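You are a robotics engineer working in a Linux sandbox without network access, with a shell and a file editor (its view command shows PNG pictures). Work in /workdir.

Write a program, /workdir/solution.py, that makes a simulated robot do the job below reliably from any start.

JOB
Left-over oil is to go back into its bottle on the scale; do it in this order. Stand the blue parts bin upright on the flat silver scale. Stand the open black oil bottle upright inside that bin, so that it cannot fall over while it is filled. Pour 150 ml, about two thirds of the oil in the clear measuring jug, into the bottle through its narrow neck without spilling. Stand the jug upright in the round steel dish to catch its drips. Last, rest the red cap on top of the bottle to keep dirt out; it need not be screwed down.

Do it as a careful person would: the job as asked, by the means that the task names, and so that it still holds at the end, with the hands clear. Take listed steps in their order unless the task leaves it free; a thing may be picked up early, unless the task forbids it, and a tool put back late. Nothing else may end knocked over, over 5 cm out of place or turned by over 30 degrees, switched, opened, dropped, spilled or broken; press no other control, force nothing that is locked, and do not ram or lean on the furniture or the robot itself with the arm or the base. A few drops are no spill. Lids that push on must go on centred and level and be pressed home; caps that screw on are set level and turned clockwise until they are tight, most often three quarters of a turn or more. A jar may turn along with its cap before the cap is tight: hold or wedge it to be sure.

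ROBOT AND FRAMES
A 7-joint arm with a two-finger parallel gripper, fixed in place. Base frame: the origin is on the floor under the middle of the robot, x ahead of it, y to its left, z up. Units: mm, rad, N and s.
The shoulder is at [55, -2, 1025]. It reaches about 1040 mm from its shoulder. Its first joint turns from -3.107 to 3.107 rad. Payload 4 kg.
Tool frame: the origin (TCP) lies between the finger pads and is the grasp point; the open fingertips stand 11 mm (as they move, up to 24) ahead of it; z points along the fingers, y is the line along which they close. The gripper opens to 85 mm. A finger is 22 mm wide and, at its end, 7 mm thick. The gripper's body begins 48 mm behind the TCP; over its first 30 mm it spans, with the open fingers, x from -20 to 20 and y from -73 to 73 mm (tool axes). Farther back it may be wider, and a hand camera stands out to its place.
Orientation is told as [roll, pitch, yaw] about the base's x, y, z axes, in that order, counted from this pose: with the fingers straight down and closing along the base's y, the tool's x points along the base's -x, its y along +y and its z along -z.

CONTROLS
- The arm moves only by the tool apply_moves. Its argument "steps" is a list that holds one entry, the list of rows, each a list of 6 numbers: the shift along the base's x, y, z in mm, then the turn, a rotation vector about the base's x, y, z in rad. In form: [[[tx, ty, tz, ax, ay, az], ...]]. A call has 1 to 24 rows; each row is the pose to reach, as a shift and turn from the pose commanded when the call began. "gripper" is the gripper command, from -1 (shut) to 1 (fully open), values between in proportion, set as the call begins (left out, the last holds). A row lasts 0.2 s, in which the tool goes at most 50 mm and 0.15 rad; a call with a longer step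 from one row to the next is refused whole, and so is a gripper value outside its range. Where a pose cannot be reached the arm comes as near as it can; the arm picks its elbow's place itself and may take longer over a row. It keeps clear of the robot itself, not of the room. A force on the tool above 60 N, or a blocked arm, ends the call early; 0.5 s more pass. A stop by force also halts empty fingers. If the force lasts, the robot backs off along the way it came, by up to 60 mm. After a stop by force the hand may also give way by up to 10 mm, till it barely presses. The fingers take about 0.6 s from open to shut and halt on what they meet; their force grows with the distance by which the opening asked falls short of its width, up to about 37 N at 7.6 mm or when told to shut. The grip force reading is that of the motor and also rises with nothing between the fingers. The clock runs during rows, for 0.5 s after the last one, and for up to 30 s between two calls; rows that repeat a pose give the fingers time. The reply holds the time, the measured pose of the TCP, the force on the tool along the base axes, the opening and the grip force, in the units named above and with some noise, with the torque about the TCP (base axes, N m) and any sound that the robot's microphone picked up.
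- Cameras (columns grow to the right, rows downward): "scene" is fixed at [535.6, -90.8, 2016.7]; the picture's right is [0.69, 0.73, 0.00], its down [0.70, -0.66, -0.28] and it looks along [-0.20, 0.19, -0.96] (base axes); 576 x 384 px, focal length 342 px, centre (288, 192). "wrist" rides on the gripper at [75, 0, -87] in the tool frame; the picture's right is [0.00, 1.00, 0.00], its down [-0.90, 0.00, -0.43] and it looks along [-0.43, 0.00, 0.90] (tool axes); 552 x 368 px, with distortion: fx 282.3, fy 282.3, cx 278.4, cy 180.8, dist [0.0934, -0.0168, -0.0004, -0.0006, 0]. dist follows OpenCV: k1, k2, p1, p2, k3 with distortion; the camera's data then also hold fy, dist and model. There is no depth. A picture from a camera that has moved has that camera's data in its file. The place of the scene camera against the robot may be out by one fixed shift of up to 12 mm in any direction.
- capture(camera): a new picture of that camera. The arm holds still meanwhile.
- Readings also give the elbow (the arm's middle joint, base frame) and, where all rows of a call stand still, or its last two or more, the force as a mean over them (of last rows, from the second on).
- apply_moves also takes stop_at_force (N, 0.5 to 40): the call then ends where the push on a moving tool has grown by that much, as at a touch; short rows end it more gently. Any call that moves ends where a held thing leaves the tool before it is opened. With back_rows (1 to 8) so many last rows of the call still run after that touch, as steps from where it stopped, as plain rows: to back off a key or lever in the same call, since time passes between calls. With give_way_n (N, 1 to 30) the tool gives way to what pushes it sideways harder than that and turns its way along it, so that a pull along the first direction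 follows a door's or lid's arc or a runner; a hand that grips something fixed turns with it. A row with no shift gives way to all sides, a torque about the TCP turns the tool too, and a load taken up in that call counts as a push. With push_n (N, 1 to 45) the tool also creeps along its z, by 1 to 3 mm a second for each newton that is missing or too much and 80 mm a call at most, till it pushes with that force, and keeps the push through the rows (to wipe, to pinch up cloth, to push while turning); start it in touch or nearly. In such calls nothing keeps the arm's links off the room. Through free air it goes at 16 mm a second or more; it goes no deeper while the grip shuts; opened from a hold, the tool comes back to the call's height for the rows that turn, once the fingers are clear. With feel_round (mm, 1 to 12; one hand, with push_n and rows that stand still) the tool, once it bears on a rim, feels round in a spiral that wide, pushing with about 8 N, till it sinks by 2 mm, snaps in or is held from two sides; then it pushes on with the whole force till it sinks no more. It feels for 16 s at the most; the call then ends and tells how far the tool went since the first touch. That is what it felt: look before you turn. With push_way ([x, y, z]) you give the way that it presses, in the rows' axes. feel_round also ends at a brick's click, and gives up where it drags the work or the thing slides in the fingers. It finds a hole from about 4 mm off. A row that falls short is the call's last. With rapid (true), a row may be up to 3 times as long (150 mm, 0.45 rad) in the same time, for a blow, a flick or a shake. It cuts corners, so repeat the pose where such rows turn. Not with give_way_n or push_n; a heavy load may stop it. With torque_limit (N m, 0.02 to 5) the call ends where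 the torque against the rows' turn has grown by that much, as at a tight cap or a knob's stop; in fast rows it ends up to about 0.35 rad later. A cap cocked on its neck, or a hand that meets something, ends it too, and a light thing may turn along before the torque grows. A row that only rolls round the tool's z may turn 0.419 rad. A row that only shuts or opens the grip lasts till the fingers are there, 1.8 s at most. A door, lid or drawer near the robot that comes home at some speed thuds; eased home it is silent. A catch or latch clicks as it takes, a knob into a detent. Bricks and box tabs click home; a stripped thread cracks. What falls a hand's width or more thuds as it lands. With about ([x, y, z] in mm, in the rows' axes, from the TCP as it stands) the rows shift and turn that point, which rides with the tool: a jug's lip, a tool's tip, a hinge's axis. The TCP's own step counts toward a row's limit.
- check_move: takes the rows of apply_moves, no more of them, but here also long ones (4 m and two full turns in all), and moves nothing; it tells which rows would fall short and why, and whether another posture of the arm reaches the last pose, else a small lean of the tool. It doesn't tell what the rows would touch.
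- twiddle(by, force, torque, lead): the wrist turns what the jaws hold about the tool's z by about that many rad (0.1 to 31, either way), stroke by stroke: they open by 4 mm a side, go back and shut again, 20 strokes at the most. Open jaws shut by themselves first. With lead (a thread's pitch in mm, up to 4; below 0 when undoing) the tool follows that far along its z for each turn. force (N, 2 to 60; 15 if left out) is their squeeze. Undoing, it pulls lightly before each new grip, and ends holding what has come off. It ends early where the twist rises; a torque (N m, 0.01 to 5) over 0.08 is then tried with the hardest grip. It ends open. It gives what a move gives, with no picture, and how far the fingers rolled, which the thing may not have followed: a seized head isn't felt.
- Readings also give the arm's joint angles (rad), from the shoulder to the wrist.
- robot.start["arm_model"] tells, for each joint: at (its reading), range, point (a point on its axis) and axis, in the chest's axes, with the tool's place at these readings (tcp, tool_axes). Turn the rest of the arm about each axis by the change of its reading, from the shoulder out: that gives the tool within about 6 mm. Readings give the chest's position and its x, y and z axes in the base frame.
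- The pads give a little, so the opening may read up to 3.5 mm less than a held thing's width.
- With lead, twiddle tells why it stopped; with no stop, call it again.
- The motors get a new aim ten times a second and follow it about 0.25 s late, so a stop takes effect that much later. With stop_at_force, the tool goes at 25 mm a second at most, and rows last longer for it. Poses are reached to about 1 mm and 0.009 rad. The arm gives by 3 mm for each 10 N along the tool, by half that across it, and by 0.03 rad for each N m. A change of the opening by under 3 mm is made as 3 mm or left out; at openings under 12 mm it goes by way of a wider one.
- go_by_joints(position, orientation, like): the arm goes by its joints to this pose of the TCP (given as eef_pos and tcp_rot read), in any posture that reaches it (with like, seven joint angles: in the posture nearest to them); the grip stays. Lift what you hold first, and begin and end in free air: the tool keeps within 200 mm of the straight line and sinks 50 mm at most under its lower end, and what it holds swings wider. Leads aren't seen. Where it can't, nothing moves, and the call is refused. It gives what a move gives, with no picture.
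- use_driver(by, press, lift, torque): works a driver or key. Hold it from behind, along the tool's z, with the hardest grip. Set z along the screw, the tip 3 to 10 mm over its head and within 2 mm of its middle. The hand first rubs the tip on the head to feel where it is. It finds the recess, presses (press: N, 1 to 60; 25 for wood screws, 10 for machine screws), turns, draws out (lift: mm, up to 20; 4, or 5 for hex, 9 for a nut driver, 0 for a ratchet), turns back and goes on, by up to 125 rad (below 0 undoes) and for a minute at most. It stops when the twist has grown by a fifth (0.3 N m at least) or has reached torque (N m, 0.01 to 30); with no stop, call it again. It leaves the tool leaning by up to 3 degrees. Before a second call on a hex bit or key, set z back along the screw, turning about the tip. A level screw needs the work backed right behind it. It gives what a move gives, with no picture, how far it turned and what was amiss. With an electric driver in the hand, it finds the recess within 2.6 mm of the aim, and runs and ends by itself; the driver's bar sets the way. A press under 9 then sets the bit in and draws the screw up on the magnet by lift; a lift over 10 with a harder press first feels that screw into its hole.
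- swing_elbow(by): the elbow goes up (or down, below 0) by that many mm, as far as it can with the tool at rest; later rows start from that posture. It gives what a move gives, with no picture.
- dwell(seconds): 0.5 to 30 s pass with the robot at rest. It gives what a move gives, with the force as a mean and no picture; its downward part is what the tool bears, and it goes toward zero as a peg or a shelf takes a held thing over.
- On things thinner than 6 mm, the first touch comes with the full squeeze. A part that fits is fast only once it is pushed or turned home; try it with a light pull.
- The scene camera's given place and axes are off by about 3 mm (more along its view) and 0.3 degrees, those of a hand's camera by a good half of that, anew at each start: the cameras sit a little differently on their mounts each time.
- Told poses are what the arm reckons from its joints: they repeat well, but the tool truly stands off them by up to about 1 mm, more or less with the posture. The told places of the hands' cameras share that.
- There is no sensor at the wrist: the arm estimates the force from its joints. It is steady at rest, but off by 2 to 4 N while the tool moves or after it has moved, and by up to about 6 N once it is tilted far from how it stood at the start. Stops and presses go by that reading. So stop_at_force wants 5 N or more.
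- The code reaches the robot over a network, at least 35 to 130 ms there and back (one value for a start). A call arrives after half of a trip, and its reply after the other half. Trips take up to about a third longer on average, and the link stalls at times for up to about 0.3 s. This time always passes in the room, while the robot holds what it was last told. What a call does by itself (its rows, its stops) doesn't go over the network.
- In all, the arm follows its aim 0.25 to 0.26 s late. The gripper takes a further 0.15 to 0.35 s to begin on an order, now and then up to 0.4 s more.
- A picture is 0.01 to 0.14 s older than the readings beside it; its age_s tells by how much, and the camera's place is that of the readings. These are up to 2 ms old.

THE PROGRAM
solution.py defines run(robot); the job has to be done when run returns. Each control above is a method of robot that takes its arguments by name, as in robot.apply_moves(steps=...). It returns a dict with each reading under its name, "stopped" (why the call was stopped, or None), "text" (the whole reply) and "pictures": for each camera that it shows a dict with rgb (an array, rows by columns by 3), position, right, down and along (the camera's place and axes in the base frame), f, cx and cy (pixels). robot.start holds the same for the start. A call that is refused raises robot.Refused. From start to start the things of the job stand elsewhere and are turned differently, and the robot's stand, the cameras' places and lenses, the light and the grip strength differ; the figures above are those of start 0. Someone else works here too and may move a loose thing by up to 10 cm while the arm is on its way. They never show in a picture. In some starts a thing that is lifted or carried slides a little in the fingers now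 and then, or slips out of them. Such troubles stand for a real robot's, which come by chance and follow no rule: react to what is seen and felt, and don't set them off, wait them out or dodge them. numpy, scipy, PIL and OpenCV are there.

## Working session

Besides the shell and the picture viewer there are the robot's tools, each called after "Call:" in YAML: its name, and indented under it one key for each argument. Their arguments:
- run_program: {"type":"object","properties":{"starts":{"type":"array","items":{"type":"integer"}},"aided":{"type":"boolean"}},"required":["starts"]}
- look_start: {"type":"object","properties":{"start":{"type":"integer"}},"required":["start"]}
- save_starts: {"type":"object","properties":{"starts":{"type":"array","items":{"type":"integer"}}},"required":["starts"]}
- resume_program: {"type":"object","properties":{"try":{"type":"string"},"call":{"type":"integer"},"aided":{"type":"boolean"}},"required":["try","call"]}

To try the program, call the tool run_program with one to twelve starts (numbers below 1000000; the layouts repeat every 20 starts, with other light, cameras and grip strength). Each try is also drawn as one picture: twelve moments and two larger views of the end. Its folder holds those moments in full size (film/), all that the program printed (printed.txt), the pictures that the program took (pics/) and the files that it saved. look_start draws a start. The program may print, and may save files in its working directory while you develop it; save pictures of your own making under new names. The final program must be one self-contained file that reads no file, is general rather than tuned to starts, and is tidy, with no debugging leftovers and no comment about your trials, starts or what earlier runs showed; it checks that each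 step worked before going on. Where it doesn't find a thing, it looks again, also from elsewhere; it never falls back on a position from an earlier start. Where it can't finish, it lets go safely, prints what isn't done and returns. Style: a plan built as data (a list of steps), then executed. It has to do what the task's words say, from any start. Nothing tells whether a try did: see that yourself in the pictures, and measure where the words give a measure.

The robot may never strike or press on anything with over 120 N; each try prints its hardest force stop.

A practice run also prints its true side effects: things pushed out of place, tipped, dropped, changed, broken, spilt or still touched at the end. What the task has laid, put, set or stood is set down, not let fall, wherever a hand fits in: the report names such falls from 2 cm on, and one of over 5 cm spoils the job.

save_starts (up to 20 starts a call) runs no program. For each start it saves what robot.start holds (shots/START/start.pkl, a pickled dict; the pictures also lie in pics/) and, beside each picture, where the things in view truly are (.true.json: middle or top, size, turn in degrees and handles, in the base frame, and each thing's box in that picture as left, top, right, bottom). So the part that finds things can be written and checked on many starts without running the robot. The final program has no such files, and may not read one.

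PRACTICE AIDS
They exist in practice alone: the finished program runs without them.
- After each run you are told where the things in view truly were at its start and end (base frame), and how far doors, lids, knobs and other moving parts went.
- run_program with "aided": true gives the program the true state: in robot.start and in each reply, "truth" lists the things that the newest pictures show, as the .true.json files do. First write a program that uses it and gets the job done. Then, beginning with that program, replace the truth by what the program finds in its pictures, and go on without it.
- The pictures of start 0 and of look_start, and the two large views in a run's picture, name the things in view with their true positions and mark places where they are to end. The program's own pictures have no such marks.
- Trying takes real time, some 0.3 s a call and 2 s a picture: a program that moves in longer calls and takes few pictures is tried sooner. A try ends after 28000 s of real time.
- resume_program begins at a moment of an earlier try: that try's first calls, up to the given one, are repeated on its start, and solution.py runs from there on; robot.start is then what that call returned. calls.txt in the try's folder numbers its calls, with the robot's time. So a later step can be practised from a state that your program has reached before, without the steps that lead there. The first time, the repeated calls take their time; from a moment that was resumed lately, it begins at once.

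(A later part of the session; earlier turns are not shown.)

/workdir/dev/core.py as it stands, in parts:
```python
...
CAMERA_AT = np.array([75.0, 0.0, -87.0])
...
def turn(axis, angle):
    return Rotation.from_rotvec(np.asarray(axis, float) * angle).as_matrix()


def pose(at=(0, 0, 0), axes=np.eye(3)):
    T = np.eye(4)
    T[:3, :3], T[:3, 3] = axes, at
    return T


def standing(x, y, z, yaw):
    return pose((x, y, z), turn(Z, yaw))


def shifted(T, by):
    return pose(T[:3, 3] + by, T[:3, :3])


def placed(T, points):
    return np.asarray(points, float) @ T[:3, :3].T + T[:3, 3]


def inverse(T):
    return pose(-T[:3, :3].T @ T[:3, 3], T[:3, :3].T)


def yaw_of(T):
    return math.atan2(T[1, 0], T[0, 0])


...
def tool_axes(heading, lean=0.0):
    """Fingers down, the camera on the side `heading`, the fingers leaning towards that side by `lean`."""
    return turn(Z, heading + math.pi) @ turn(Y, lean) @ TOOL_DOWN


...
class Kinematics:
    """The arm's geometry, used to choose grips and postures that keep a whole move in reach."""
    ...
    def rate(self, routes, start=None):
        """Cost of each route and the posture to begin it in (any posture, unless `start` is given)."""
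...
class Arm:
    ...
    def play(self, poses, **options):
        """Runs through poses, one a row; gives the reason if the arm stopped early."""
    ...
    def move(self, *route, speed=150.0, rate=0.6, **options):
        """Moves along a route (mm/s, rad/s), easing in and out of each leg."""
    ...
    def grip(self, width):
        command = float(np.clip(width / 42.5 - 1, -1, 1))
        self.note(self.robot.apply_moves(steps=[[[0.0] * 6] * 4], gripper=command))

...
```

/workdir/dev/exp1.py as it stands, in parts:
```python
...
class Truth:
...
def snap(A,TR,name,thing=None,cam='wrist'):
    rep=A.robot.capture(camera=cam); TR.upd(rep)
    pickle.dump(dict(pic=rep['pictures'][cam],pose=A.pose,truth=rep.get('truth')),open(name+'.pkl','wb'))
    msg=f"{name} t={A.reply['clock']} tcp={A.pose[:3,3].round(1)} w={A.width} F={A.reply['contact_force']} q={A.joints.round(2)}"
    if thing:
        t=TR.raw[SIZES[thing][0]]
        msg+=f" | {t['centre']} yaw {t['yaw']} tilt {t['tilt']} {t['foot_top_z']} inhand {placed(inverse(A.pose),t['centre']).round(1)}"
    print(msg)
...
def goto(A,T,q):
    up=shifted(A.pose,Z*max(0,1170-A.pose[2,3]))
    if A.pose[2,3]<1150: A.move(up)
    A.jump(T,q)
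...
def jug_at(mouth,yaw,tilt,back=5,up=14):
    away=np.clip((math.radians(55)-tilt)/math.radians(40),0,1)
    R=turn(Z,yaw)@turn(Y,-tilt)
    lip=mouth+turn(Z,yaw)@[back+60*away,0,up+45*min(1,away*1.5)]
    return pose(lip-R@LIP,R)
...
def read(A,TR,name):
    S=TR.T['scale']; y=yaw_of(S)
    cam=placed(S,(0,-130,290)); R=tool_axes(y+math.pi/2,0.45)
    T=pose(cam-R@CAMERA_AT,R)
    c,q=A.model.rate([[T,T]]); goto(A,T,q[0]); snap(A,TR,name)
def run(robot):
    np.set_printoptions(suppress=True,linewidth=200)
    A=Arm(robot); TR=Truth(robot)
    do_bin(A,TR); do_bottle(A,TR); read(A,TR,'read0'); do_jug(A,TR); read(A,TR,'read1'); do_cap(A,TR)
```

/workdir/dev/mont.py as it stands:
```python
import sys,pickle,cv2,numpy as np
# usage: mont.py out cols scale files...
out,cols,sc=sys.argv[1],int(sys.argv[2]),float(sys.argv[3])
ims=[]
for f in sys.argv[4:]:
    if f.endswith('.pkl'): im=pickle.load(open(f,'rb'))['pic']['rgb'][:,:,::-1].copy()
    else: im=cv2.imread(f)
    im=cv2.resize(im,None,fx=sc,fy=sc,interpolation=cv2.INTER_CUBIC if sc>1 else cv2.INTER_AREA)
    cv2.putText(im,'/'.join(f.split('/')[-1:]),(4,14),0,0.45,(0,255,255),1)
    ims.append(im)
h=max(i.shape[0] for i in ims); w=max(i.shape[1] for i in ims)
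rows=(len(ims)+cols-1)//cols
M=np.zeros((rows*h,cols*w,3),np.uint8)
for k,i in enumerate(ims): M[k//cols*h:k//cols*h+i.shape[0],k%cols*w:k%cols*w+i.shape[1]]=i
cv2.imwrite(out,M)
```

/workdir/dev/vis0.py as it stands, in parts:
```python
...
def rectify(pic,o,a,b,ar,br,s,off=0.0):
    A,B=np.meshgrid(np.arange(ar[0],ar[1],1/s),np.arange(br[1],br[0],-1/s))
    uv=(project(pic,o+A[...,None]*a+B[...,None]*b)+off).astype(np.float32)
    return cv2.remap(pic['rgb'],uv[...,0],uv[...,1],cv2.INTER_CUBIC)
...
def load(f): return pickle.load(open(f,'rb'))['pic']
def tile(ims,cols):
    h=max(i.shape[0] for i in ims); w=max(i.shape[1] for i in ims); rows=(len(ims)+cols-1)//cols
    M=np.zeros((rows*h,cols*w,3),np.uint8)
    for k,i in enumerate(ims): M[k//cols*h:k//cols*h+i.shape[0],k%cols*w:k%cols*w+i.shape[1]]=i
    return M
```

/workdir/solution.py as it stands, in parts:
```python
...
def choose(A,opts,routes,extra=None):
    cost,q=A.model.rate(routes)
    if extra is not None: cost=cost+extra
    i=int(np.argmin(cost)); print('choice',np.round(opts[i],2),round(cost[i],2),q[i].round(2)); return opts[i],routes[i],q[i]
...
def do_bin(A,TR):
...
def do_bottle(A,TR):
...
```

```bash
cd /workdir; grep -E "^(choice|bin|bot|jug[0-4]|touch|probe|cap)" runs/006_start0/printed.txt | sed 's/ q=\[[^]]*\]//' | cut -c1-220
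```

```text
choice [-1 -1  0 -1] 0.05 [ 1.17  0.59 -0.75  0.91  0.4   1.76  2.18]
bin0 t=12.0 tcp=[ 96.9 510.9 970.3] w=36.5 F=[-1.0, 0.1, 0.7] | [141.0, 453.0, 922.0] yaw -45.0 tilt 0 [860.0, 985.0] inhand [  9.7 -72.   48.4]
bin1 t=14.3 tcp=[ 96.7 510.8 970.7] w=2.9 F=[0.2, 0.3, 2.8] | [142.0, 452.0, 923.0] yaw -45.0 tilt 0 [860.0, 985.0] inhand [  9.7 -73.   48.6]
bin2 t=16.1 tcp=[  96.2  512.5 1029.9] w=2.9 F=[-0.3, 0.6, -3.0] | [140.0, 455.0, 978.0] yaw -45.0 tilt 3 [912.0, 1044.0] inhand [  9.6 -72.3  51. ]
bin3 t=20.8 tcp=[371.5 370.9 996.3] w=2.9 F=[1.2, 0.3, -1.5] | [315.0, 326.0, 946.0] yaw -135.0 tilt 2 [882.0, 1011.0] inhand [  8.6 -71.4  50.6]
touch True
bin4 t=22.8 tcp=[372.2 371.  988.4] w=2.9 F=[0.4, 0.6, 0.4] | [314.0, 326.0, 941.0] yaw -135.0 tilt 0 [878.0, 1003.0] inhand [  9.2 -72.2  48.6]
bin5 t=26.0 tcp=[ 370.4  371.1 1048.2] w=35.8 F=[-1.2, -0.4, 1.4] | [314.0, 326.0, 940.0] yaw -135.0 tilt 0 [878.0, 1003.0] inhand [  7.8 -71.4 108.4]
choice [0. 0.] 1.71 [ 0.14  0.13 -0.29  1.45  0.04  1.57 -1.22]
probe True [ 395.9  141.5 1097.5]
bot0 t=47.1 tcp=[ 395.8  141.4 1071.6] w=70.1 F=[-0.6, -0.1, 3.3] | [396.0, 141.0, 971.0] yaw -45.0 tilt 0 [860.0, 1083.0] inhand [  0.6   0.1 100.6]
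bot1 t=49.0 tcp=[ 395.9  141.3 1072. ] w=40.3 F=[-0.5, 0.2, 3.2] | [396.0, 141.0, 972.0] yaw -45.0 tilt 0 [860.0, 1083.0] inhand [  0.3  -0.1 100. ]
bot2 t=51.8 tcp=[ 395.6  140.5 1231.2] w=40.3 F=[0.1, 0.2, -3.4] | [396.0, 141.0, 1131.0] yaw -44.0 tilt 0 [1019.0, 1243.0] inhand [  0.   -1.  100.2]
bot3 t=55.9 tcp=[ 314.3  325.8 1101.7] w=40.3 F=[-1.7, -1.0, -3.5] | [315.0, 327.0, 1002.0] yaw -45.0 tilt 0 [890.0, 1113.0] inhand [-0.4 -0.8 99.7]
touch True
bot4 t=58.1 tcp=[ 314.6  327.1 1093.8] w=40.3 F=[-1.8, -0.3, -4.7] | [315.0, 328.0, 994.0] yaw -45.0 tilt 0 [882.0, 1105.0] inhand [-0.4 -0.7 99.8]
bot5 t=61.3 tcp=[ 314.   325.7 1153.8] w=70.1 F=[-0.7, 0.4, 2.2] | [316.0, 328.0, 993.0] yaw -45.0 tilt 0 [882.0, 1105.0] inhand [  0.1  -2.2 160.8]
choice [-1.    0.26  2.79] 1.57 [ 0.07  0.46 -0.04  1.11  0.22  1.4  -0.91]
jug0 t=76.4 tcp=[615.3  -7.4 979.7] w=49.9 F=[-0.4, -0.2, 1.2] | [562.0, 46.0, 932.0] yaw -45.0 tilt 0 [860.0, 1005.0] inhand [-85.2  -0.3  26.7]
jug1 t=78.3 tcp=[615.2  -7.5 980.1] w=22.1 F=[-0.6, -1.0, 1.7] | [562.0, 46.0, 932.0] yaw -45.0 tilt 0 [860.0, 1005.0] inhand [-85.3  -0.3  27.1]
jug2 t=81.8 tcp=[ 616.4   -7.8 1139.6] w=22.1 F=[0.1, 1.5, -3.1] | [603.0, 6.0, 1036.0] yaw -45.0 tilt 55 [924.0, 1149.0] inhand [-45.4  -0.5  95.1]
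jug3 t=89.4 tcp=[ 220.   534.2 1127.6] w=22.1 F=[0.5, -1.3, 0.1] | [228.0, 517.0, 1024.0] yaw 114.0 tilt 56 [911.0, 1136.0] inhand [-46.3   0.2  94.6]
jug4 t=93.6 tcp=[ 264.3  438.2 1225.1] w=22.1 F=[2.6, -1.0, 1.7] | [236.0, 502.0, 1147.0] yaw -64.0 tilt 108 [1041.0, 1253.0] inhand [-46.3   1.5  93.9]
```

View /workdir/runs/006_start0/film.png

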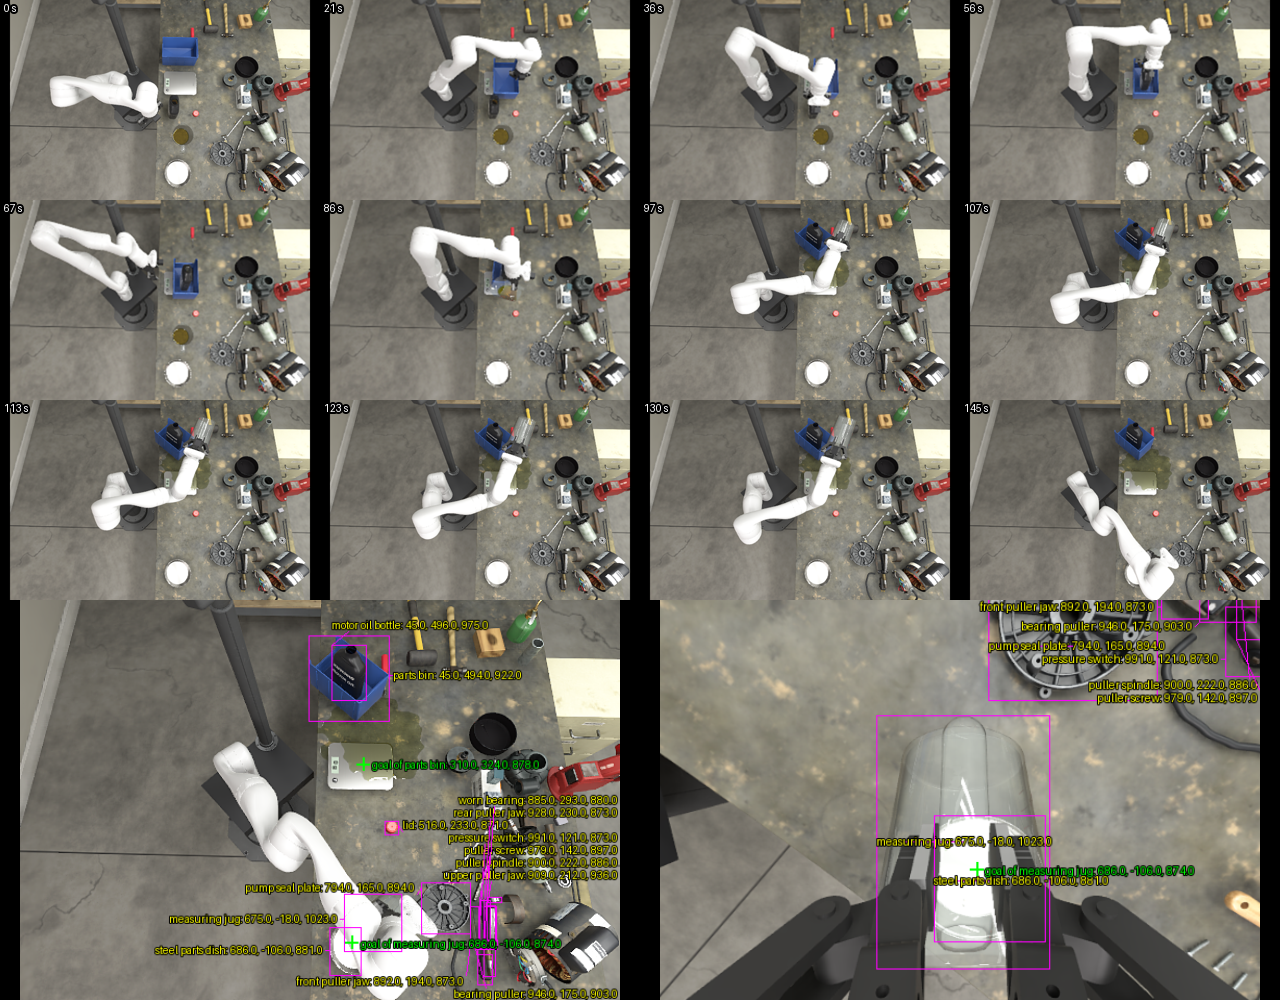

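```bash
cd /workdir; python3 - <<'EOF'
s=open('dev/exp1.py').read()
s=s[:s.index('def run(robot)')]
open('dev/exp_common.py','w').write(s)
EOF
cat > dev/exp2.py <<'EOF'
def side_grasp(side,beta,z,ahead=8,r=95.5):
    R=tool_axes(side*math.pi/2,math.pi/2-beta)
    return pose(np.array([r,0,z])-ahead*R[:,2],R)
def run(robot):
    np.set_printoptions(suppress=True,linewidth=200)
    A=Arm(robot); TR=Truth(robot)
    tests=[('top95',pose((95,0,97),tool_axes(math.pi,0)),50),
           ('a60',pose((98,0,95),tool_axes(math.pi,0.52)),50),
           ('a40',pose((99,0,85),tool_axes(math.pi,0.87)),50),
           ('side15',side_grasp(1,0.26,80),24),
           ('side30',side_grasp(1,0.52,80,ahead=10),24),
           ]
    for name,G,w in tests:
        g=TR.T['jug']@G; pre=g@pose((0,0,-70)); hi=shifted(pre,Z*100)
        c,q=A.model.rate([[hi,pre,g,shifted(g,Z*40)]]); print(name,'cost',c)
        if c[0]>30: continue
        goto(A,hi,q[0]); A.grip(w); A.move(pre); A.move(g,speed=60); snap(A,TR,name+'_0','jug'); A.grip(0); snap(A,TR,name+'_1','jug')
        A.move(shifted(g,Z*10),speed=40); snap(A,TR,name+'_2','jug')
        if TR.raw['measuring jug']['tilt']<3:
            A.move(shifted(g,Z*40),speed=100); A.robot.dwell(seconds=5); snap(A,TR,name+'_3','jug')
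            A.play([shifted(g,Z*h) for h in (80,40,80,40,80,40,40)]); snap(A,TR,name+'_4','jug')
        A.move(g,speed=40); A.grip(w); A.move(pre,hi); snap(A,TR,name+'_5','jug')
EOF
cat dev/core.py dev/exp_common.py dev/exp2.py > solution.py
```

```text
(no output)
```

Call:
run_program:
  starts: [3]
  aided: true

```text
start 3: the program ran to its end; ended at 80 s after 47 calls; force stops 0; side effects: none; picture: runs/007_start3/film.png
truly, at the start (base frame, mm): parts bin middle [106.0, 417.0, 922.0], turned -45.0 degrees; kitchen scale pan top [274.0, 288.0, 878.0], turned -45.0 degrees; motor oil bottle middle [361.0, 106.0, 971.0], turned -45.0 degrees; tub top [106.0, 417.0, 864.0], turned -45.0 degrees; measuring jug middle [527.0, 11.0, 932.0], turned -45.0 degrees; dish top [651.0, -141.0, 874.0], turned -45.0 degrees; lid middle [481.0, 198.0, 871.0], turned -45.0 degrees; kitchen scale tare button middle [240.0, 176.0, 879.0], slid to -0.0 (shut 0.0, open 2.0); steel parts dish middle [651.0, -141.0, 881.0], turned -45.0 degrees; kitchen scale middle [262.0, 276.0, 869.0], turned -45.0 degrees
truly, at the end (base frame, mm): parts bin middle [106.0, 417.0, 922.0], turned -45.0 degrees; kitchen scale pan top [274.0, 288.0, 878.0], turned -45.0 degrees; motor oil bottle middle [361.0, 106.0, 971.0], turned -45.0 degrees; tub top [106.0, 417.0, 864.0], turned -45.0 degrees; measuring jug middle [528.0, 8.0, 932.0], turned -45.0 degrees; dish top [651.0, -141.0, 874.0], turned -45.0 degrees; lid middle [481.0, 198.0, 871.0], turned -45.0 degrees; steel parts dish middle [651.0, -141.0, 881.0], turned -45.0 degrees; pump seal plate middle [758.0, 129.0, 894.0], turned -60.0 degrees; flange nut middle [705.0, 216.0, 863.0], turned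 -45.0 degrees; chrome cap nut middle [718.0, 212.0, 868.0], turned -35.0 degrees; earth lug middle [732.0, 204.0, 866.0], turned -30.0 degrees; long brass screw middle [699.0, 224.0, 863.0], turned -121.0 degrees
truly, parts that move: kitchen scale tare button slides from 0 (shut) to 2 (open) mm: -0 at the start, -0 to -0 on the way, -0 at the end; upper puller jaw turns from -6 (shut) to 28 (open) degrees: 21 at the start, 21 to 21 on the way, 21 at the end; front puller jaw turns from -6 (shut) to 28 (open) degrees: -0.3 at the start, -0.3 to -0.3 on the way, -0.3 at the end; puller spindle slides from -60 (shut) to 2 (open) mm: 0 at the start, 0 to 0 on the way, 0 at the end; puller screw turns from -14400 (shut) to 480 (open) degrees: -0 at the start, -0 to -0 on the way, -0 at the end; rear puller jaw turns from -6 (shut) to 28 (open) degrees: -0 at the start, -0 to -0 on the way, -0 at the end
-45.0 tilt 0 [860.0, 1005.0] inhand [82.4 -0.2 25.5]
top95_2 t=26.7 tcp=[584.7 -46.1 967.4] w=22.0 F=[-1.4, -0.1, -4.5] q=[-0.2   0.58 -0.2   1.32  0.12  1.24  2.35] | [527.0, 12.0, 942.0] yaw -45.0 tilt 0 [869.0, 1015.0] inhand [82.1  0.2 24.7]
top95_3 t=27.9 tcp=[584.  -46.1 996.9] w=22.0 F=[-0.8, -0.9, -5.2] q=[-0.21  0.57 -0.21  1.25  0.11  1.33  2.36] | [526.0, 12.0, 972.0] yaw -45.0 tilt 0 [899.0, 1045.0] inhand [82.  -0.1 25.3]
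top95_4 t=35.5 tcp=[584.1 -46.7 997.3] w=22.0 F=[-0.2, -0.9, -3.5] q=[-0.19  0.56 -0.18  1.25  0.09  1.33  2.38] | [526.0, 11.0, 972.0] yaw -45.0 tilt 0 [899.0, 1045.0] inhand [81.8 -0.5 25.5]
top95_5 t=41.9 tcp=[ 584.4  -46.1 1126.6] w=50.4 F=[-0.3, -0.9, -0.3] q=[-0.18  0.55 -0.2   0.86  0.1   1.74  2.38] | [526.0, 12.0, 932.0] yaw -45.0 tilt 0 [860.0, 1005.0] inhand [ 82.   -0.3 194.8]
a60 cost [237.34661484]
a40 cost [392.97398076]
side15 cost [0.49742594]
side15_0 t=53.4 tcp=[578.2 -51.1 942.2] w=24.5 F=[-3.3, -1.5, 0.5] q=[-1.05  0.87 -0.49  2.   -1.42  0.95  2.77] | [526.0, 12.0, 932.0] yaw -45.0 tilt 0 [860.0, 1005.0] inhand [ -8.3 -81.5   9.8]
side15_1 t=55.3 tcp=[578.1 -50.8 942.5] w=10.1 F=[-3.0, -0.8, 2.6] q=[-1.05  0.87 -0.49  2.   -1.41  0.96  2.75] | [526.0, 11.0, 933.0] yaw -45.0 tilt 0 [860.0, 1005.0] inhand [ -9.  -80.4   9.1]
side15_2 t=56.5 tcp=[578.1 -51.7 950.8] w=9.5 F=[-2.6, 0.7, -4.2] q=[-1.05  0.85 -0.5   2.   -1.41  0.96  2.77] | [527.0, 9.0, 936.0] yaw -44.0 tilt 4 [858.0, 1014.0] inhand [-10.7 -79.4  10. ]
side15_5 t=62.0 tcp=[ 529.7  -98.4 1059.3] w=23.9 F=[-3.3, -1.2, -1.8] q=[-1.21  0.58 -0.46  1.96 -1.23  1.18  2.44] | [527.0, 9.0, 932.0] yaw -44.0 tilt 0 [860.0, 1005.0] inhand [-102.   -80.7  104. ]
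side30 cost [0.00536981]
side30_0 t=71.8 tcp=[579.5 -53.2 944.9] w=23.6 F=[-2.3, -1.5, 0.5] q=[-0.51  0.63  0.18  1.96 -1.42  1.17  2.51] | [527.0, 9.0, 932.0] yaw -44.0 tilt 0 [860.0, 1005.0] inhand [ -7.4 -80.9  13.7]
side30_1 t=73.7 tcp=[579.3 -53.  945.4] w=10.1 F=[-3.2, 0.2, 3.0] q=[-0.51  0.63  0.18  1.95 -1.41  1.18  2.49] | [528.0, 9.0, 933.0] yaw -44.0 tilt 0 [860.0, 1005.0] inhand [ -7.7 -79.7  14.7]
side30_2 t=74.9 tcp=[580.  -54.7 954.3] w=9.5 F=[-2.1, -0.9, -2.6] q=[-0.51  0.61  0.18  1.96 -1.42  1.16  2.52] | [529.0, 7.0, 936.0] yaw -44.0 tilt 4 [858.0, 1014.0] inhand [ -9.5 -80.   16. ]
side30_5 t=80.2 tcp=[ 536.8  -97.2 1080.2] w=23.9 F=[-3.0, -1.4, -0.6] q=[-0.58  0.38  0.28  1.82 -1.19  1.39  2.18] | [528.0, 8.0, 932.0] yaw -45.0 tilt 0 [860.0, 1005.0] inhand [-94.3 -79.7 133.7]
```

```bash
cd /workdir; cat > /tmp/k.py <<'EOF'
import sys,json,time
exec(open('/workdir/dev/core.py').read()); exec(open('/workdir/dev/exp_common.py').read())
np.set_printoptions(precision=1,suppress=True,linewidth=200)
class Rb: pass
ys=np.radians(np.arange(-100,101,20))
for i in (3,0,1,11,15,17):
    rb=Rb(); rb.start=pickle.load(open(f'/workdir/shots/{i}/start.pkl','rb')); rb.start['truth']=json.load(open(f'/workdir/shots/{i}/pics/000_scene.true.json'))['things']
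    K=Kinematics(rb.start); TR=Truth(rb); J=TR.T['jug']; mouth=placed(TR.T['scale'],(0,22,22+211))
    for f in (1,-1):
      for a in (0,0.2):
        G=pose((95,0,102),tool_axes(math.pi if f>0 else 0,-a*f))
        rs=[[shifted(J@G,Z*70),J@G,shifted(J@G,Z*30)]+[jug_at(mouth,yaw_of(J)+y,math.radians(t))@G for t in (0,20,40,60,84)] for y in ys]
        t=time.time(); c,q=K.rate(rs); print(i,f,a,np.minimum(c,99))
print(time.time()-t)
EOF
python3 /tmp/k.py
```

```text
3 1 0 [99.  99.  99.  62.7 99.  60.  16.8  7.5  6.9  4.4 28. ]
3 1 0.2 [99.  99.  99.  99.  89.6 56.2 21.   4.4  4.8  4.3 32. ]
3 -1 0 [99.  99.  99.  31.7 28.5 39.7 10.9  7.4  6.1  4.2  3. ]
3 -1 0.2 [99.  99.  62.  19.  25.2 36.2 20.6  4.4  4.7  4.2  4.7]
0 1 0 [99.  99.  99.  99.  75.7 13.5  8.6  2.5  6.4 73.9 66.5]
0 1 0.2 [99.  99.  99.  99.  52.8 13.6  8.9  2.7  2.4  3.6  9.4]
0 -1 0 [99.  99.  99.  50.7 14.9 13.3  8.4  2.4  6.1 64.2 86.6]
0 -1 0.2 [99.  99.  99.  15.2 17.6 13.2  8.8  2.6  2.4  3.2  4. ]
1 1 0 [99.  99.  99.  99.  99.  70.6 95.7 99.  99.  99.  99. ]
1 1 0.2 [99.  99.  99.  99.  99.   5.6  2.5 99.  99.  99.  99. ]
1 -1 0 [99.  99.  99.  99.  99.  68.  76.1 99.  99.  99.  99. ]
1 -1 0.2 [99.  99.  99.  99.  99.   5.6  2.5 99.  99.  99.  99. ]
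11 1 0 [99. 99. 99. 99. 99. 99. 99. 99. 99. 99. 99.]
11 1 0.2 [99.  99.  99.  83.6  1.2  0.3  0.5 99.  99.  99.  99. ]
11 -1 0 [99. 99. 99. 99. 99. 99. 99. 99. 99. 99. 99.]
11 -1 0.2 [99.  99.  99.  32.6  1.   0.4  0.5 99.  99.  99.  99. ]
15 1 0 [99.  99.  99.  87.9 39.2 39.6 40.7 99.  99.  99.  99. ]
15 1 0.2 [99.  99.  99.  55.7  2.2  1.8  0.8  1.   3.1 76.8 86.4]
15 -1 0 [99.  99.  99.  22.7 22.5 23.  23.6 97.6 99.  99.  99. ]
15 -1 0.2 [99.  99.  99.   5.4  2.3  1.8  0.8  0.9  2.4 45.8 18.2]
17 1 0 [99. 99. 99. 99. 99. 99. 99. 99. 99. 99. 99.]
17 1 0.2 [99. 99. 99. 99. 99. 99. 99. 99. 99. 99. 99.]
17 -1 0 [99. 99. 99. 99. 99. 99. 99. 99. 99. 99. 99.]
17 -1 0.2 [99.  99.  99.  99.  47.9 47.9 48.2 99.  99.  99.  99. ]
0.054958343505859375
```

```bash
cd /workdir; cat > dev/exp3.py <<'EOF'
def pick_jug(A,TR,f=-1,a=0.0):
    mouth=TR.T['bottle'][:3,3]+Z*211
    J=TR.T['jug']
    opts=[(y,) for y in np.radians(np.arange(-40,81,10))]
    G=pose((95,0,98),tool_axes(math.pi if f>0 else 0,-a*f))
    def route(y):
        yaw=yaw_of(J)+y
        r=[shifted(J@G,Z*70),J@G,shifted(J@G,Z*130)]
        return r+[jug_at(mouth,yaw,math.radians(t))@G for t in(0,20,40,60,84)]
    o,r,q=choose(A,opts,[route(*o) for o in opts],[abs(o[0])*.2 for o in opts])
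    yaw=yaw_of(J)+o[0]
    hub=pose((450,0,1200),r[0][:3,:3]); c,q=A.model.rate([[hub]+r]); print(c)
    goto(A,hub,q[0]); A.grip(50); A.move(r[0]); snap(A,TR,'jugpre','jug'); A.move(r[1]); snap(A,TR,'jug0','jug'); A.grip(0); snap(A,TR,'jug1','jug')
    A.move(r[2],speed=80); snap(A,TR,'jug2','jug'); A.move(r[3]); snap(A,TR,'jug3','jug')
    return mouth,yaw,G
def reading_route(A,TR,G,yaw):
    S=TR.T['scale']; disp=placed(S,(0,-86,18))
    opts=[]
    for y in np.radians(np.arange(-180,180,15)):
        for dx in (60,100,140):
          for dy in (-120,-60,0,60,120):
            J=standing(0,0,1025,yaw+y); cam=placed(J@G,CAMERA_AT)
            J=shifted(J,(disp-cam-turn(Z,yaw+y)@[-dx,dy,0])*[1,1,0])
            loc=placed(inverse(S),placed(J@G,CAMERA_AT))
            m=TR.T['bottle'][:2,3]
            ok=loc[1]<-80 and min(np.linalg.norm(placed(J,(x,0,0))[:2]-m)-r for x,r in((0,60),(95,20)))>70
            if ok: opts.append((y,J))
    rs=[[A.pose,J@G] for y,J in opts]
    c,_=A.model.rate(rs,A.joints); c=c+[abs(o[0])+np.linalg.norm(r[1][:3,3]-r[0][:3,3])/200 for o,r in zip(opts,rs)]
    i=np.argmin(c); print('read',opts[i][0],c[i]); return rs[i][1]
def run(robot):
    np.set_printoptions(suppress=True,linewidth=200)
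    A=Arm(robot); TR=Truth(robot)
    do_bin(A,TR); do_bottle(A,TR); read(A,TR,'read0'); 
    mouth,yaw,G=pick_jug(A,TR)
    home=A.pose; P=lambda t:jug_at(mouth,yaw,math.radians(t))@G
    rp=reading_route(A,TR,G,yaw)
    A.move(rp); snap(A,TR,'rd00'); A.move(P(0))
    for t in (60,64,68,72,76,80):
        A.play([P(k) for k in np.arange(4,t-5,4)]); 
        A.play([P(k) for k in np.linspace(t-6,t,20)]); snap(A,TR,f'ps{t}',cam='scene'); snap(A,TR,f'pw{t}'); robot.dwell(seconds=6); snap(A,TR,f'pe{t}','jug',cam='scene')
        A.play([P(k) for k in np.arange(t-4,-1,-4)]); A.move(rp); snap(A,TR,f'rd{t}'); A.move(P(0))
EOF
cat dev/core.py dev/exp_common.py dev/exp3.py > solution.py
```

```text
(no output)
```

Call:
run_program:
  starts: [0]
  aided: true

```text
start 0: the program ran to its end; ended at 297 s after 128 calls; force stops 0; side effects: jug is still touched; picture: runs/008_start0/film.png
truly, at the start (base frame, mm): parts bin middle [141.0, 453.0, 922.0], turned -45.0 degrees; kitchen scale pan top [310.0, 324.0, 878.0], turned -45.0 degrees; motor oil bottle middle [396.0, 141.0, 971.0], turned -45.0 degrees; tub top [141.0, 453.0, 864.0], turned -45.0 degrees; measuring jug middle [562.0, 46.0, 932.0], turned -45.0 degrees; dish top [686.0, -106.0, 874.0], turned -45.0 degrees; lid middle [516.0, 233.0, 871.0], turned -45.0 degrees; kitchen scale tare button middle [275.0, 211.0, 879.0], slid to -0.0 (shut 0.0, open 2.0); steel parts dish middle [686.0, -106.0, 881.0], turned -45.0 degrees; kitchen scale middle [297.0, 311.0, 869.0], turned -45.0 degrees
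truly, at the end (base frame, mm): parts bin middle [311.0, 327.0, 940.0], turned -135.0 degrees; motor oil bottle middle [308.0, 329.0, 993.0], turned -47.0 degrees; measuring jug middle [465.0, 315.0, 1080.0], turned -5.0 degrees; dish top [686.0, -106.0, 874.0], turned -45.0 degrees; lid middle [516.0, 233.0, 871.0], turned -45.0 degrees; bearing box lid middle [673.0, 499.0, 957.0], turned to -0.0 degrees (shut 0.0, open 150.0); plastic wrapper middle [683.0, 500.0, 957.0], its own corners [[639.0, 513.0, 957.0], [693.0, 455.0, 952.0], [726.0, 486.0, 952.0], [672.0, 544.0, 957.0]], 100% lying open; bearing box middle [674.0, 501.0, 949.0], turned -47.0 degrees; repair kit box lid middle [651.0, 524.0, 940.0], turned to -0.0 degrees (shut 0.0, open 150.0); shaft seal box middle [628.0, 557.0, 967.0], turned -54.0 degrees; socket extension bar middle [746.0, 360.0, 866.0], turned -86.0 degrees; worn shaft seal middle [517.0, 564.0, 912.0], turned -45.0 degrees; repair kit box middle [654.0, 527.0, 900.0], turned -48.0 degrees; pump impeller middle [517.0, 564.0, 904.0], turned -45.0 degrees; kitchen scale middle [297.0, 311.0, 869.0], turned -45.0 degrees; stubby nut driver middle [790.0, 436.0, 870.0], turned 50.0 degrees
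truly, parts that move: kitchen scale tare button slides from 0 (shut) to 2 (open) mm: -0 at the start, -0 to -0 on the way, -0 at the end; shaft seal box lid turns from 0 (shut) to 150 (open) degrees: -0 at the start, -0 to -0 on the way, -0 at the end; repair kit box lid turns from 0 (shut) to 150 (open) degrees: -0 at the start, -0 to -0 on the way, -0 at the end; bearing box lid turns from 0 (shut) to 150 (open) degrees: -0 at the start, -0 to -0 on the way, -0 at the end; front puller jaw turns from -6 (shut) to 28 (open) degrees: -0.3 at the start, -0.3 to -0.3 on the way, -0.3 at the end; upper puller jaw turns from -6 (shut) to 28 (open) degrees: 21 at the start, 21 to 21 on the way, 21 at the end; puller spindle slides from -60 (shut) to 2 (open) mm: 0 at the start, 0 to 0 on the way, 0 at the end; puller screw turns from -14400 (shut) to 480 (open) degrees: -0 at the start, -0 to -0 on the way, -0 at the end
=[3.7, 2.3, 4.9] q=[ 0.72  0.16 -0.66  1.65  1.23  1.41 -1.72]
pe64 t=140.3 tcp=[ 434.4  317.5 1237. ] w=22.1 F=[3.7, 2.3, 4.9] q=[ 0.72  0.16 -0.66  1.65  1.23  1.41 -1.72] | [420.0, 319.0, 1152.0] yaw -6.0 tilt 63 [1042.0, 1263.0] inhand [-82.4  -0.3  25.3]
rd64 t=157.3 tcp=[ 245.4  239.7 1123.2] w=22.1 F=[-0.3, 0.7, -2.6] q=[-0.4   0.38 -1.78  1.61  0.37  1.61  0.88]
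ps68 t=172.2 tcp=[ 425.3  318.9 1243.9] w=22.1 F=[3.2, 2.8, 5.2] q=[ 0.79  0.17 -0.64  1.69  1.3   1.45 -1.78]
pw68 t=172.2 tcp=[ 425.3  318.9 1243.9] w=22.1 F=[3.2, 2.8, 5.2] q=[ 0.79  0.17 -0.64  1.69  1.3   1.45 -1.78]
pe68 t=172.2 tcp=[ 425.3  318.9 1243.9] w=22.1 F=[3.2, 2.8, 5.2] q=[ 0.79  0.17 -0.64  1.69  1.3   1.45 -1.78] | [417.0, 319.0, 1159.0] yaw -5.0 tilt 67 [1051.0, 1267.0] inhand [-81.6   0.2  25. ]
rd68 t=190.0 tcp=[ 246.2  238.3 1122.8] w=22.1 F=[0.0, 0.3, -0.5] q=[-0.46  0.31 -1.74  1.62  0.31  1.58  0.98]
ps72 t=205.1 tcp=[ 414.7  319.2 1251.6] w=22.1 F=[3.4, 1.3, 0.0] q=[ 0.87  0.16 -0.61  1.74  1.36  1.49 -1.87]
pw72 t=205.1 tcp=[ 414.7  319.2 1251.6] w=22.1 F=[3.4, 1.3, 0.0] q=[ 0.87  0.16 -0.61  1.74  1.36  1.49 -1.87]
pe72 t=205.1 tcp=[ 414.7  319.2 1251.6] w=22.1 F=[3.4, 1.3, 0.0] q=[ 0.87  0.16 -0.61  1.74  1.36  1.49 -1.87] | [413.0, 319.0, 1166.0] yaw -5.0 tilt 72 [1061.0, 1271.0] inhand [-82.    0.3  24.7]
rd72 t=223.2 tcp=[ 245.5  239.4 1123.4] w=22.1 F=[0.6, 1.2, -0.8] q=[-0.52  0.21 -1.66  1.61  0.21  1.55  1.11]
ps76 t=238.5 tcp=[ 404.5  320.5 1257. ] w=22.1 F=[3.4, 3.2, 1.0] q=[ 0.96  0.17 -0.56  1.78  1.41  1.54 -1.92]
pw76 t=238.5 tcp=[ 404.5  320.5 1257. ] w=22.1 F=[3.4, 3.2, 1.0] q=[ 0.96  0.17 -0.56  1.78  1.41  1.54 -1.92]
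pe76 t=238.5 tcp=[ 404.5  320.5 1257. ] w=22.1 F=[3.4, 3.2, 1.0] q=[ 0.96  0.17 -0.56  1.78  1.41  1.54 -1.92] | [409.0, 320.0, 1172.0] yaw -6.0 tilt 76 [1069.0, 1274.0] inhand [-81.2   0.4  25.4]
rd76 t=256.2 tcp=[ 245.6  239.  1123.3] w=22.1 F=[-1.2, 0.3, 1.3] q=[-0.62  0.06 -1.57  1.61  0.06  1.53  1.31]
ps80 t=271.4 tcp=[ 394.9  321.3 1263.6] w=22.1 F=[2.8, 2.8, -1.5] q=[ 1.03  0.18 -0.53  1.82  1.48  1.61 -2.  ]
pw80 t=271.4 tcp=[ 394.9  321.3 1263.6] w=22.1 F=[2.8, 2.8, -1.5] q=[ 1.03  0.18 -0.53  1.82  1.48  1.61 -2.  ]
pe80 t=271.4 tcp=[ 394.9  321.3 1263.6] w=22.1 F=[2.8, 2.8, -1.5] q=[ 1.03  0.18 -0.53  1.82  1.48  1.61 -2.  ] | [406.0, 320.0, 1178.0] yaw -8.0 tilt 80 [1080.0, 1277.0] inhand [-82.6   0.9  25. ]
rd80 t=289.6 tcp=[ 245.6  239.4 1122.7] w=22.1 F=[0.3, -1.0, 0.2] q=[-0.39 -0.   -1.27  1.61  0.    1.53  1.4 ]
```

```bash
cd /workdir/runs/008_start0; python3 ../../dev/mont.py /tmp/a.png 3 0.9 jugpre.pkl jug1.pkl jug2.pkl rd00.pkl rd68.pkl rd80.pkl pw68.pkl pw76.pkl ps76.pkl
cat > /tmp/r.py <<'EOF'
import sys; sys.path.insert(0,'/workdir/dev')
from vis0 import *
D='/workdir/runs/008_start0/'
u=np.array([1,-1,0])/2**.5; v=np.array([1,1,0])/2**.5
S=np.array([297,311,878.])
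ims=[rectify(load(D+n+'.pkl'),S,u,v,(-40,40),(-104,-68),2.3)[:,:,::-1] for n in 'read0 rd00 rd60 rd64 rd68 rd72 rd76 rd80'.split()]
a=cv2.imread('/tmp/a.png'); b=tile(ims,8); M=np.zeros((a.shape[0]+b.shape[0],a.shape[1],3),np.uint8); M[:a.shape[0]]=a; M[a.shape[0]:,:b.shape[1]]=b
cv2.imwrite('/tmp/a.png',M)
EOF
python3 /tmp/r.py
```

```text
(no output)
```

View /tmp/a.png

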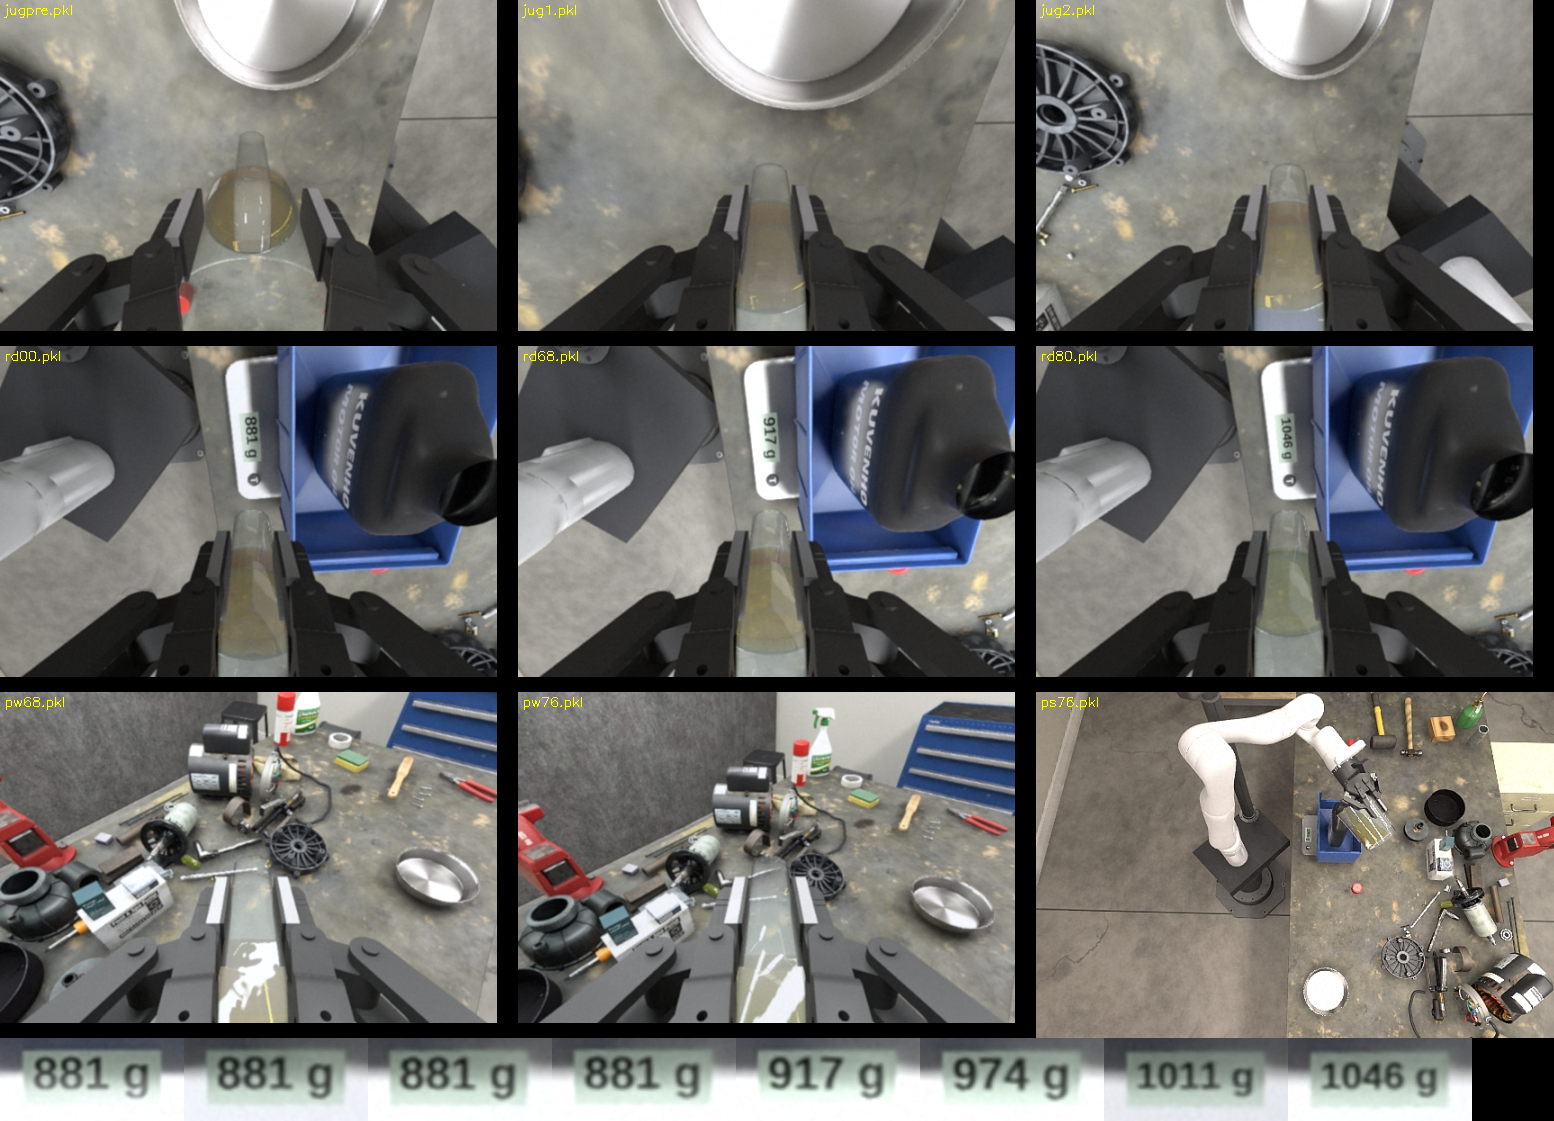

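```bash
cd /workdir; grep -E "^(choice|bot5|jug3|read )" runs/008_start0/printed.txt | cut -c1-200; sed -n '50,62p' runs/008_start0/calls.txt | tr '\n' ';'
cat > dev/exp4.py <<'EOF'
MODE='empty'
def run(robot):
    np.set_printoptions(suppress=True,linewidth=200)
    print([k for k in robot.start])
    if 'arm_model' not in robot.start: robot.start['arm_model']=pickle.load(open('/workdir/shots/0/start.pkl','rb'))['arm_model']
    A=Arm(robot)
    class TR:
        upd=staticmethod(lambda r:None)
    G=pose((95,0,98),tool_axes(0,0)); yaw=math.radians(-5); mouth=np.array([308,329,1093.])
    rp=pickle.load(open('/workdir/runs/008_start0/rd00.pkl','rb'))['pose']
    P=lambda t,**k:jug_at(mouth,yaw,math.radians(t),**k)@G
    if MODE=='empty':
      for t in (84,88,97):
        A.play([P(k) for k in np.arange(4,t-5,4)]); 
        A.play([P(k) for k in np.linspace(t-6,t,20)]); robot.dwell(seconds=10)
        A.play([P(k) for k in np.arange(t-4,-1,-4)]); A.move(rp); snap(A,TR,f'rd{t}'); A.move(P(0))
EOF
cat dev/core.py dev/exp_common.py dev/exp4.py > solution.py
```

```text
choice [-1 -1  0 -1] 0.05 [ 1.17  0.59 -0.75  0.91  0.4   1.76  2.18]
choice [0. 0.] 1.71 [ 0.14  0.13 -0.29  1.45  0.04  1.57 -1.22]
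bot5 t=61.2 tcp=[ 312.7  326.9 1154.1] w=70.1 F=[-0.4, 0.1, 1.2] q=[ 0.67  0.26 -0.35  1.23  0.09  1.67 -1.78] | [314.0, 328.0, 993.0] yaw -45.0 tilt 0 [882.0, 1105.0] inhand [ -0.3  -1.2 161.1]
choice [0.7] 2.52 [-0.33  0.72 -0.71  1.02  0.45  1.54 -1.04]
jug3 t=87.5 tcp=[ 545.7  307.  1105.9] w=22.1 F=[0.6, -0.2, -1.0] q=[ 0.33  0.77 -0.76  0.66  0.51  1.83 -0.87] | [465.0, 315.0, 1081.0] yaw -5.0 tilt 1 [1007.0, 1154.0] inhand [-81.   -0.7  25.1]
read 2.356194490192345 4.252163974196044
50 87.5 s apply_moves;51 87.6 s capture;52 91.1 s apply_moves;53 94.3 s apply_moves;54 94.4 s capture;55 97.7 s apply_moves;56 100.9 s apply_moves;57 104.1 s apply_moves;58 108.7 s apply_moves;59 108.7 s capture;60 108.8 s capture;61 115.4 s dwell;62 115.4 s capture;
```

Call:
resume_program:
  try: "runs/008_start0"
  call: 128

```text
start 0: the program ran to its end; ended at 411 s after 27 calls; force stops 0; side effects: jug is still touched; picture: runs/009_start0/film.png
truly, at the start (base frame, mm): parts bin middle [141.0, 453.0, 922.0], turned -45.0 degrees; kitchen scale pan top [310.0, 324.0, 878.0], turned -45.0 degrees; motor oil bottle middle [396.0, 141.0, 971.0], turned -45.0 degrees; tub top [141.0, 453.0, 864.0], turned -45.0 degrees; measuring jug middle [562.0, 46.0, 932.0], turned -45.0 degrees; dish top [686.0, -106.0, 874.0], turned -45.0 degrees; lid middle [516.0, 233.0, 871.0], turned -45.0 degrees; kitchen scale tare button middle [275.0, 211.0, 879.0], slid to -0.0 (shut 0.0, open 2.0); steel parts dish middle [686.0, -106.0, 881.0], turned -45.0 degrees; kitchen scale middle [297.0, 311.0, 869.0], turned -45.0 degrees
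truly, at the end (base frame, mm): parts bin middle [311.0, 327.0, 940.0], turned -135.0 degrees; motor oil bottle middle [307.0, 329.0, 993.0], turned -48.0 degrees; measuring jug middle [458.0, 316.0, 1080.0], turned -5.0 degrees; dish top [686.0, -106.0, 874.0], turned -45.0 degrees; lid middle [516.0, 233.0, 871.0], turned -45.0 degrees; bearing box lid middle [673.0, 499.0, 957.0], turned to -0.0 degrees (shut 0.0, open 150.0); plastic wrapper middle [683.0, 500.0, 957.0], its own corners [[639.0, 513.0, 957.0], [693.0, 455.0, 952.0], [726.0, 486.0, 952.0], [672.0, 544.0, 957.0]], 100% lying open; bearing box middle [674.0, 501.0, 949.0], turned -47.0 degrees; shaft seal box lid middle [626.0, 555.0, 992.0], turned to -0.0 degrees (shut 0.0, open 150.0); repair kit box lid middle [651.0, 524.0, 940.0], turned to -0.0 degrees (shut 0.0, open 150.0); shaft seal box middle [628.0, 557.0, 967.0], turned -54.0 degrees; worn shaft seal middle [517.0, 564.0, 912.0], turned -45.0 degrees; socket extension bar middle [746.0, 360.0, 866.0], turned -86.0 degrees; repair kit box middle [654.0, 527.0, 900.0], turned -48.0 degrees; pump impeller middle [517.0, 564.0, 904.0], turned -45.0 degrees; kitchen scale middle [297.0, 311.0, 869.0], turned -45.0 degrees
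truly, parts that move: kitchen scale tare button slides from 0 (shut) to 2 (open) mm: -0 at the start, -0 to -0 on the way, -0 at the end; shaft seal box lid turns from 0 (shut) to 150 (open) degrees: -0 at the start, -0 to -0 on the way, -0 at the end; repair kit box lid turns from 0 (shut) to 150 (open) degrees: -0 at the start, -0 to -0 on the way, -0 at the end; bearing box lid turns from 0 (shut) to 150 (open) degrees: -0 at the start, -0 to -0 on the way, -0 at the end; front puller jaw turns from -6 (shut) to 28 (open) degrees: -0.3 at the start, -0.3 to -0.3 on the way, -0.3 at the end; upper puller jaw turns from -6 (shut) to 28 (open) degrees: 21 at the start, 21 to 21 on the way, 21 at the end; puller spindle slides from -60 (shut) to 2 (open) mm: 0 at the start, 0 to 0 on the way, 0 at the end; puller screw turns from -14400 (shut) to 480 (open) degrees: -0 at the start, -0 to -0 on the way, -0 at the end
['stopped', 'text', 'clock', 'eef_pos', 'tcp_rot', 'contact_force', 'ft_torque', 'width', 'gripper_force', 'joint angles', 'elbow', "joints allow a turn about the tool's z of", 'chest position', 'chest axes', 'pictures', 'arm_model']
rd84 t=327.7 tcp=[ 245.6  238.8 1123.2] w=22.1 F=[-1.3, 0.8, -1.0] q=[-0.33 -0.02 -1.18  1.62 -0.02  1.52  1.42]
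rd88 t=365.8 tcp=[ 245.4  238.7 1122.8] w=22.1 F=[-0.5, 0.1, 0.2] q=[-0.28 -0.02 -1.15  1.62 -0.02  1.52  1.41]
rd97 t=404.5 tcp=[ 245.7  238.4 1122.5] w=22.1 F=[-0.9, 0.2, 0.4] q=[-0.02 -0.02 -0.9   1.62 -0.01  1.52  1.4 ]
```

```bash
cd /workdir; python3 - <<'EOF'
import pickle,glob,os,re
names=[l.split()[0] for l in open('runs/008_start0/printed.txt') if ' t=' in l]
last=None
for n in names:
    d=pickle.load(open(f'runs/008_start0/{n}.pkl','rb'))
    T={t['name']:t for t in d['truth']}
    s=[(T[k]['centre'][:2],T[k]['yaw']) if k in T else None for k in ('motor oil bottle','parts bin')]
    if s!=last and None not in s: print(n,s); last=s
import sys; sys.path.insert(0,'/workdir/dev')
from vis0 import *
D='/workdir/runs/009_start0/'
u=np.array([1,-1,0])/2**.5; v=np.array([1,1,0])/2**.5
S=np.array([297,311,878.])
ims=[rectify(load(D+n+'.pkl'),S,u,v,(-40,40),(-104,-68),2.3)[:,:,::-1] for n in 'rd84 rd88 rd97'.split()]
cv2.imwrite('/tmp/a.png',tile(ims,3))
EOF
```

```text
bin0 [([396.0, 141.0], -45.0), ([141.0, 453.0], -45.0)]
bin2 [([396.0, 141.0], -45.0), ([139.0, 454.0], -45.0)]
bin3 [([396.0, 141.0], -45.0), ([313.0, 327.0], -135.0)]
bot2 [([396.0, 141.0], -44.0), ([313.0, 327.0], -135.0)]
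bot3 [([314.0, 328.0], -45.0), ([313.0, 327.0], -135.0)]
rd00 [([311.0, 328.0], -48.0), ([313.0, 327.0], -135.0)]
ps60 [([310.0, 328.0], -48.0), ([313.0, 327.0], -135.0)]
pe60 [([309.0, 328.0], -47.0), ([312.0, 327.0], -135.0)]
rd60 [([310.0, 328.0], -47.0), ([312.0, 327.0], -135.0)]
pw64 [([309.0, 328.0], -47.0), ([312.0, 327.0], -135.0)]
rd64 [([309.0, 329.0], -47.0), ([312.0, 327.0], -135.0)]
ps68 [([308.0, 329.0], -47.0), ([312.0, 327.0], -135.0)]
pe68 [([308.0, 329.0], -47.0), ([311.0, 327.0], -135.0)]
```

View /tmp/a.png

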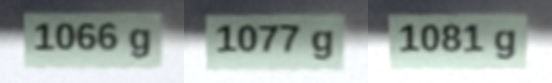

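```bash
cd /workdir; cat > dev/exp4.py <<'EOF'
def run(robot):
    A=Arm(robot)
    G=pose((95,0,98),tool_axes(0,0)); yaw=math.radians(-5); mouth=np.array([314,328,1093.])
    P=lambda t,back,side,up:jug_at(mouth+turn(Z,yaw)@[0,side,0],yaw,math.radians(t),back=back,up=up)@G
    last=60
    A.play([P(k,*PLAN[0][1:]) for k in np.arange(4,61,4)])
    for t,*o in PLAN:
        A.move(P(last,*o))
        A.play([P(k,*o) for k in np.arange(last,t+.01,.25)]); robot.dwell(seconds=6)
        last=t-6; A.play([P(k,*o) for k in np.arange(t-1,last-.1,-1)]); robot.dwell(seconds=2)
    A.play([P(k,*o) for k in np.arange(last,-1,-4)])
EOF
mk(){ (cat dev/core.py dev/exp_common.py; echo "PLAN=$1"; cat dev/exp4.py) > solution.py; }; mk "[(67,16,0,14),(71,13,0,14),(80,10,0,14)]"
```

```text
(no output)
```

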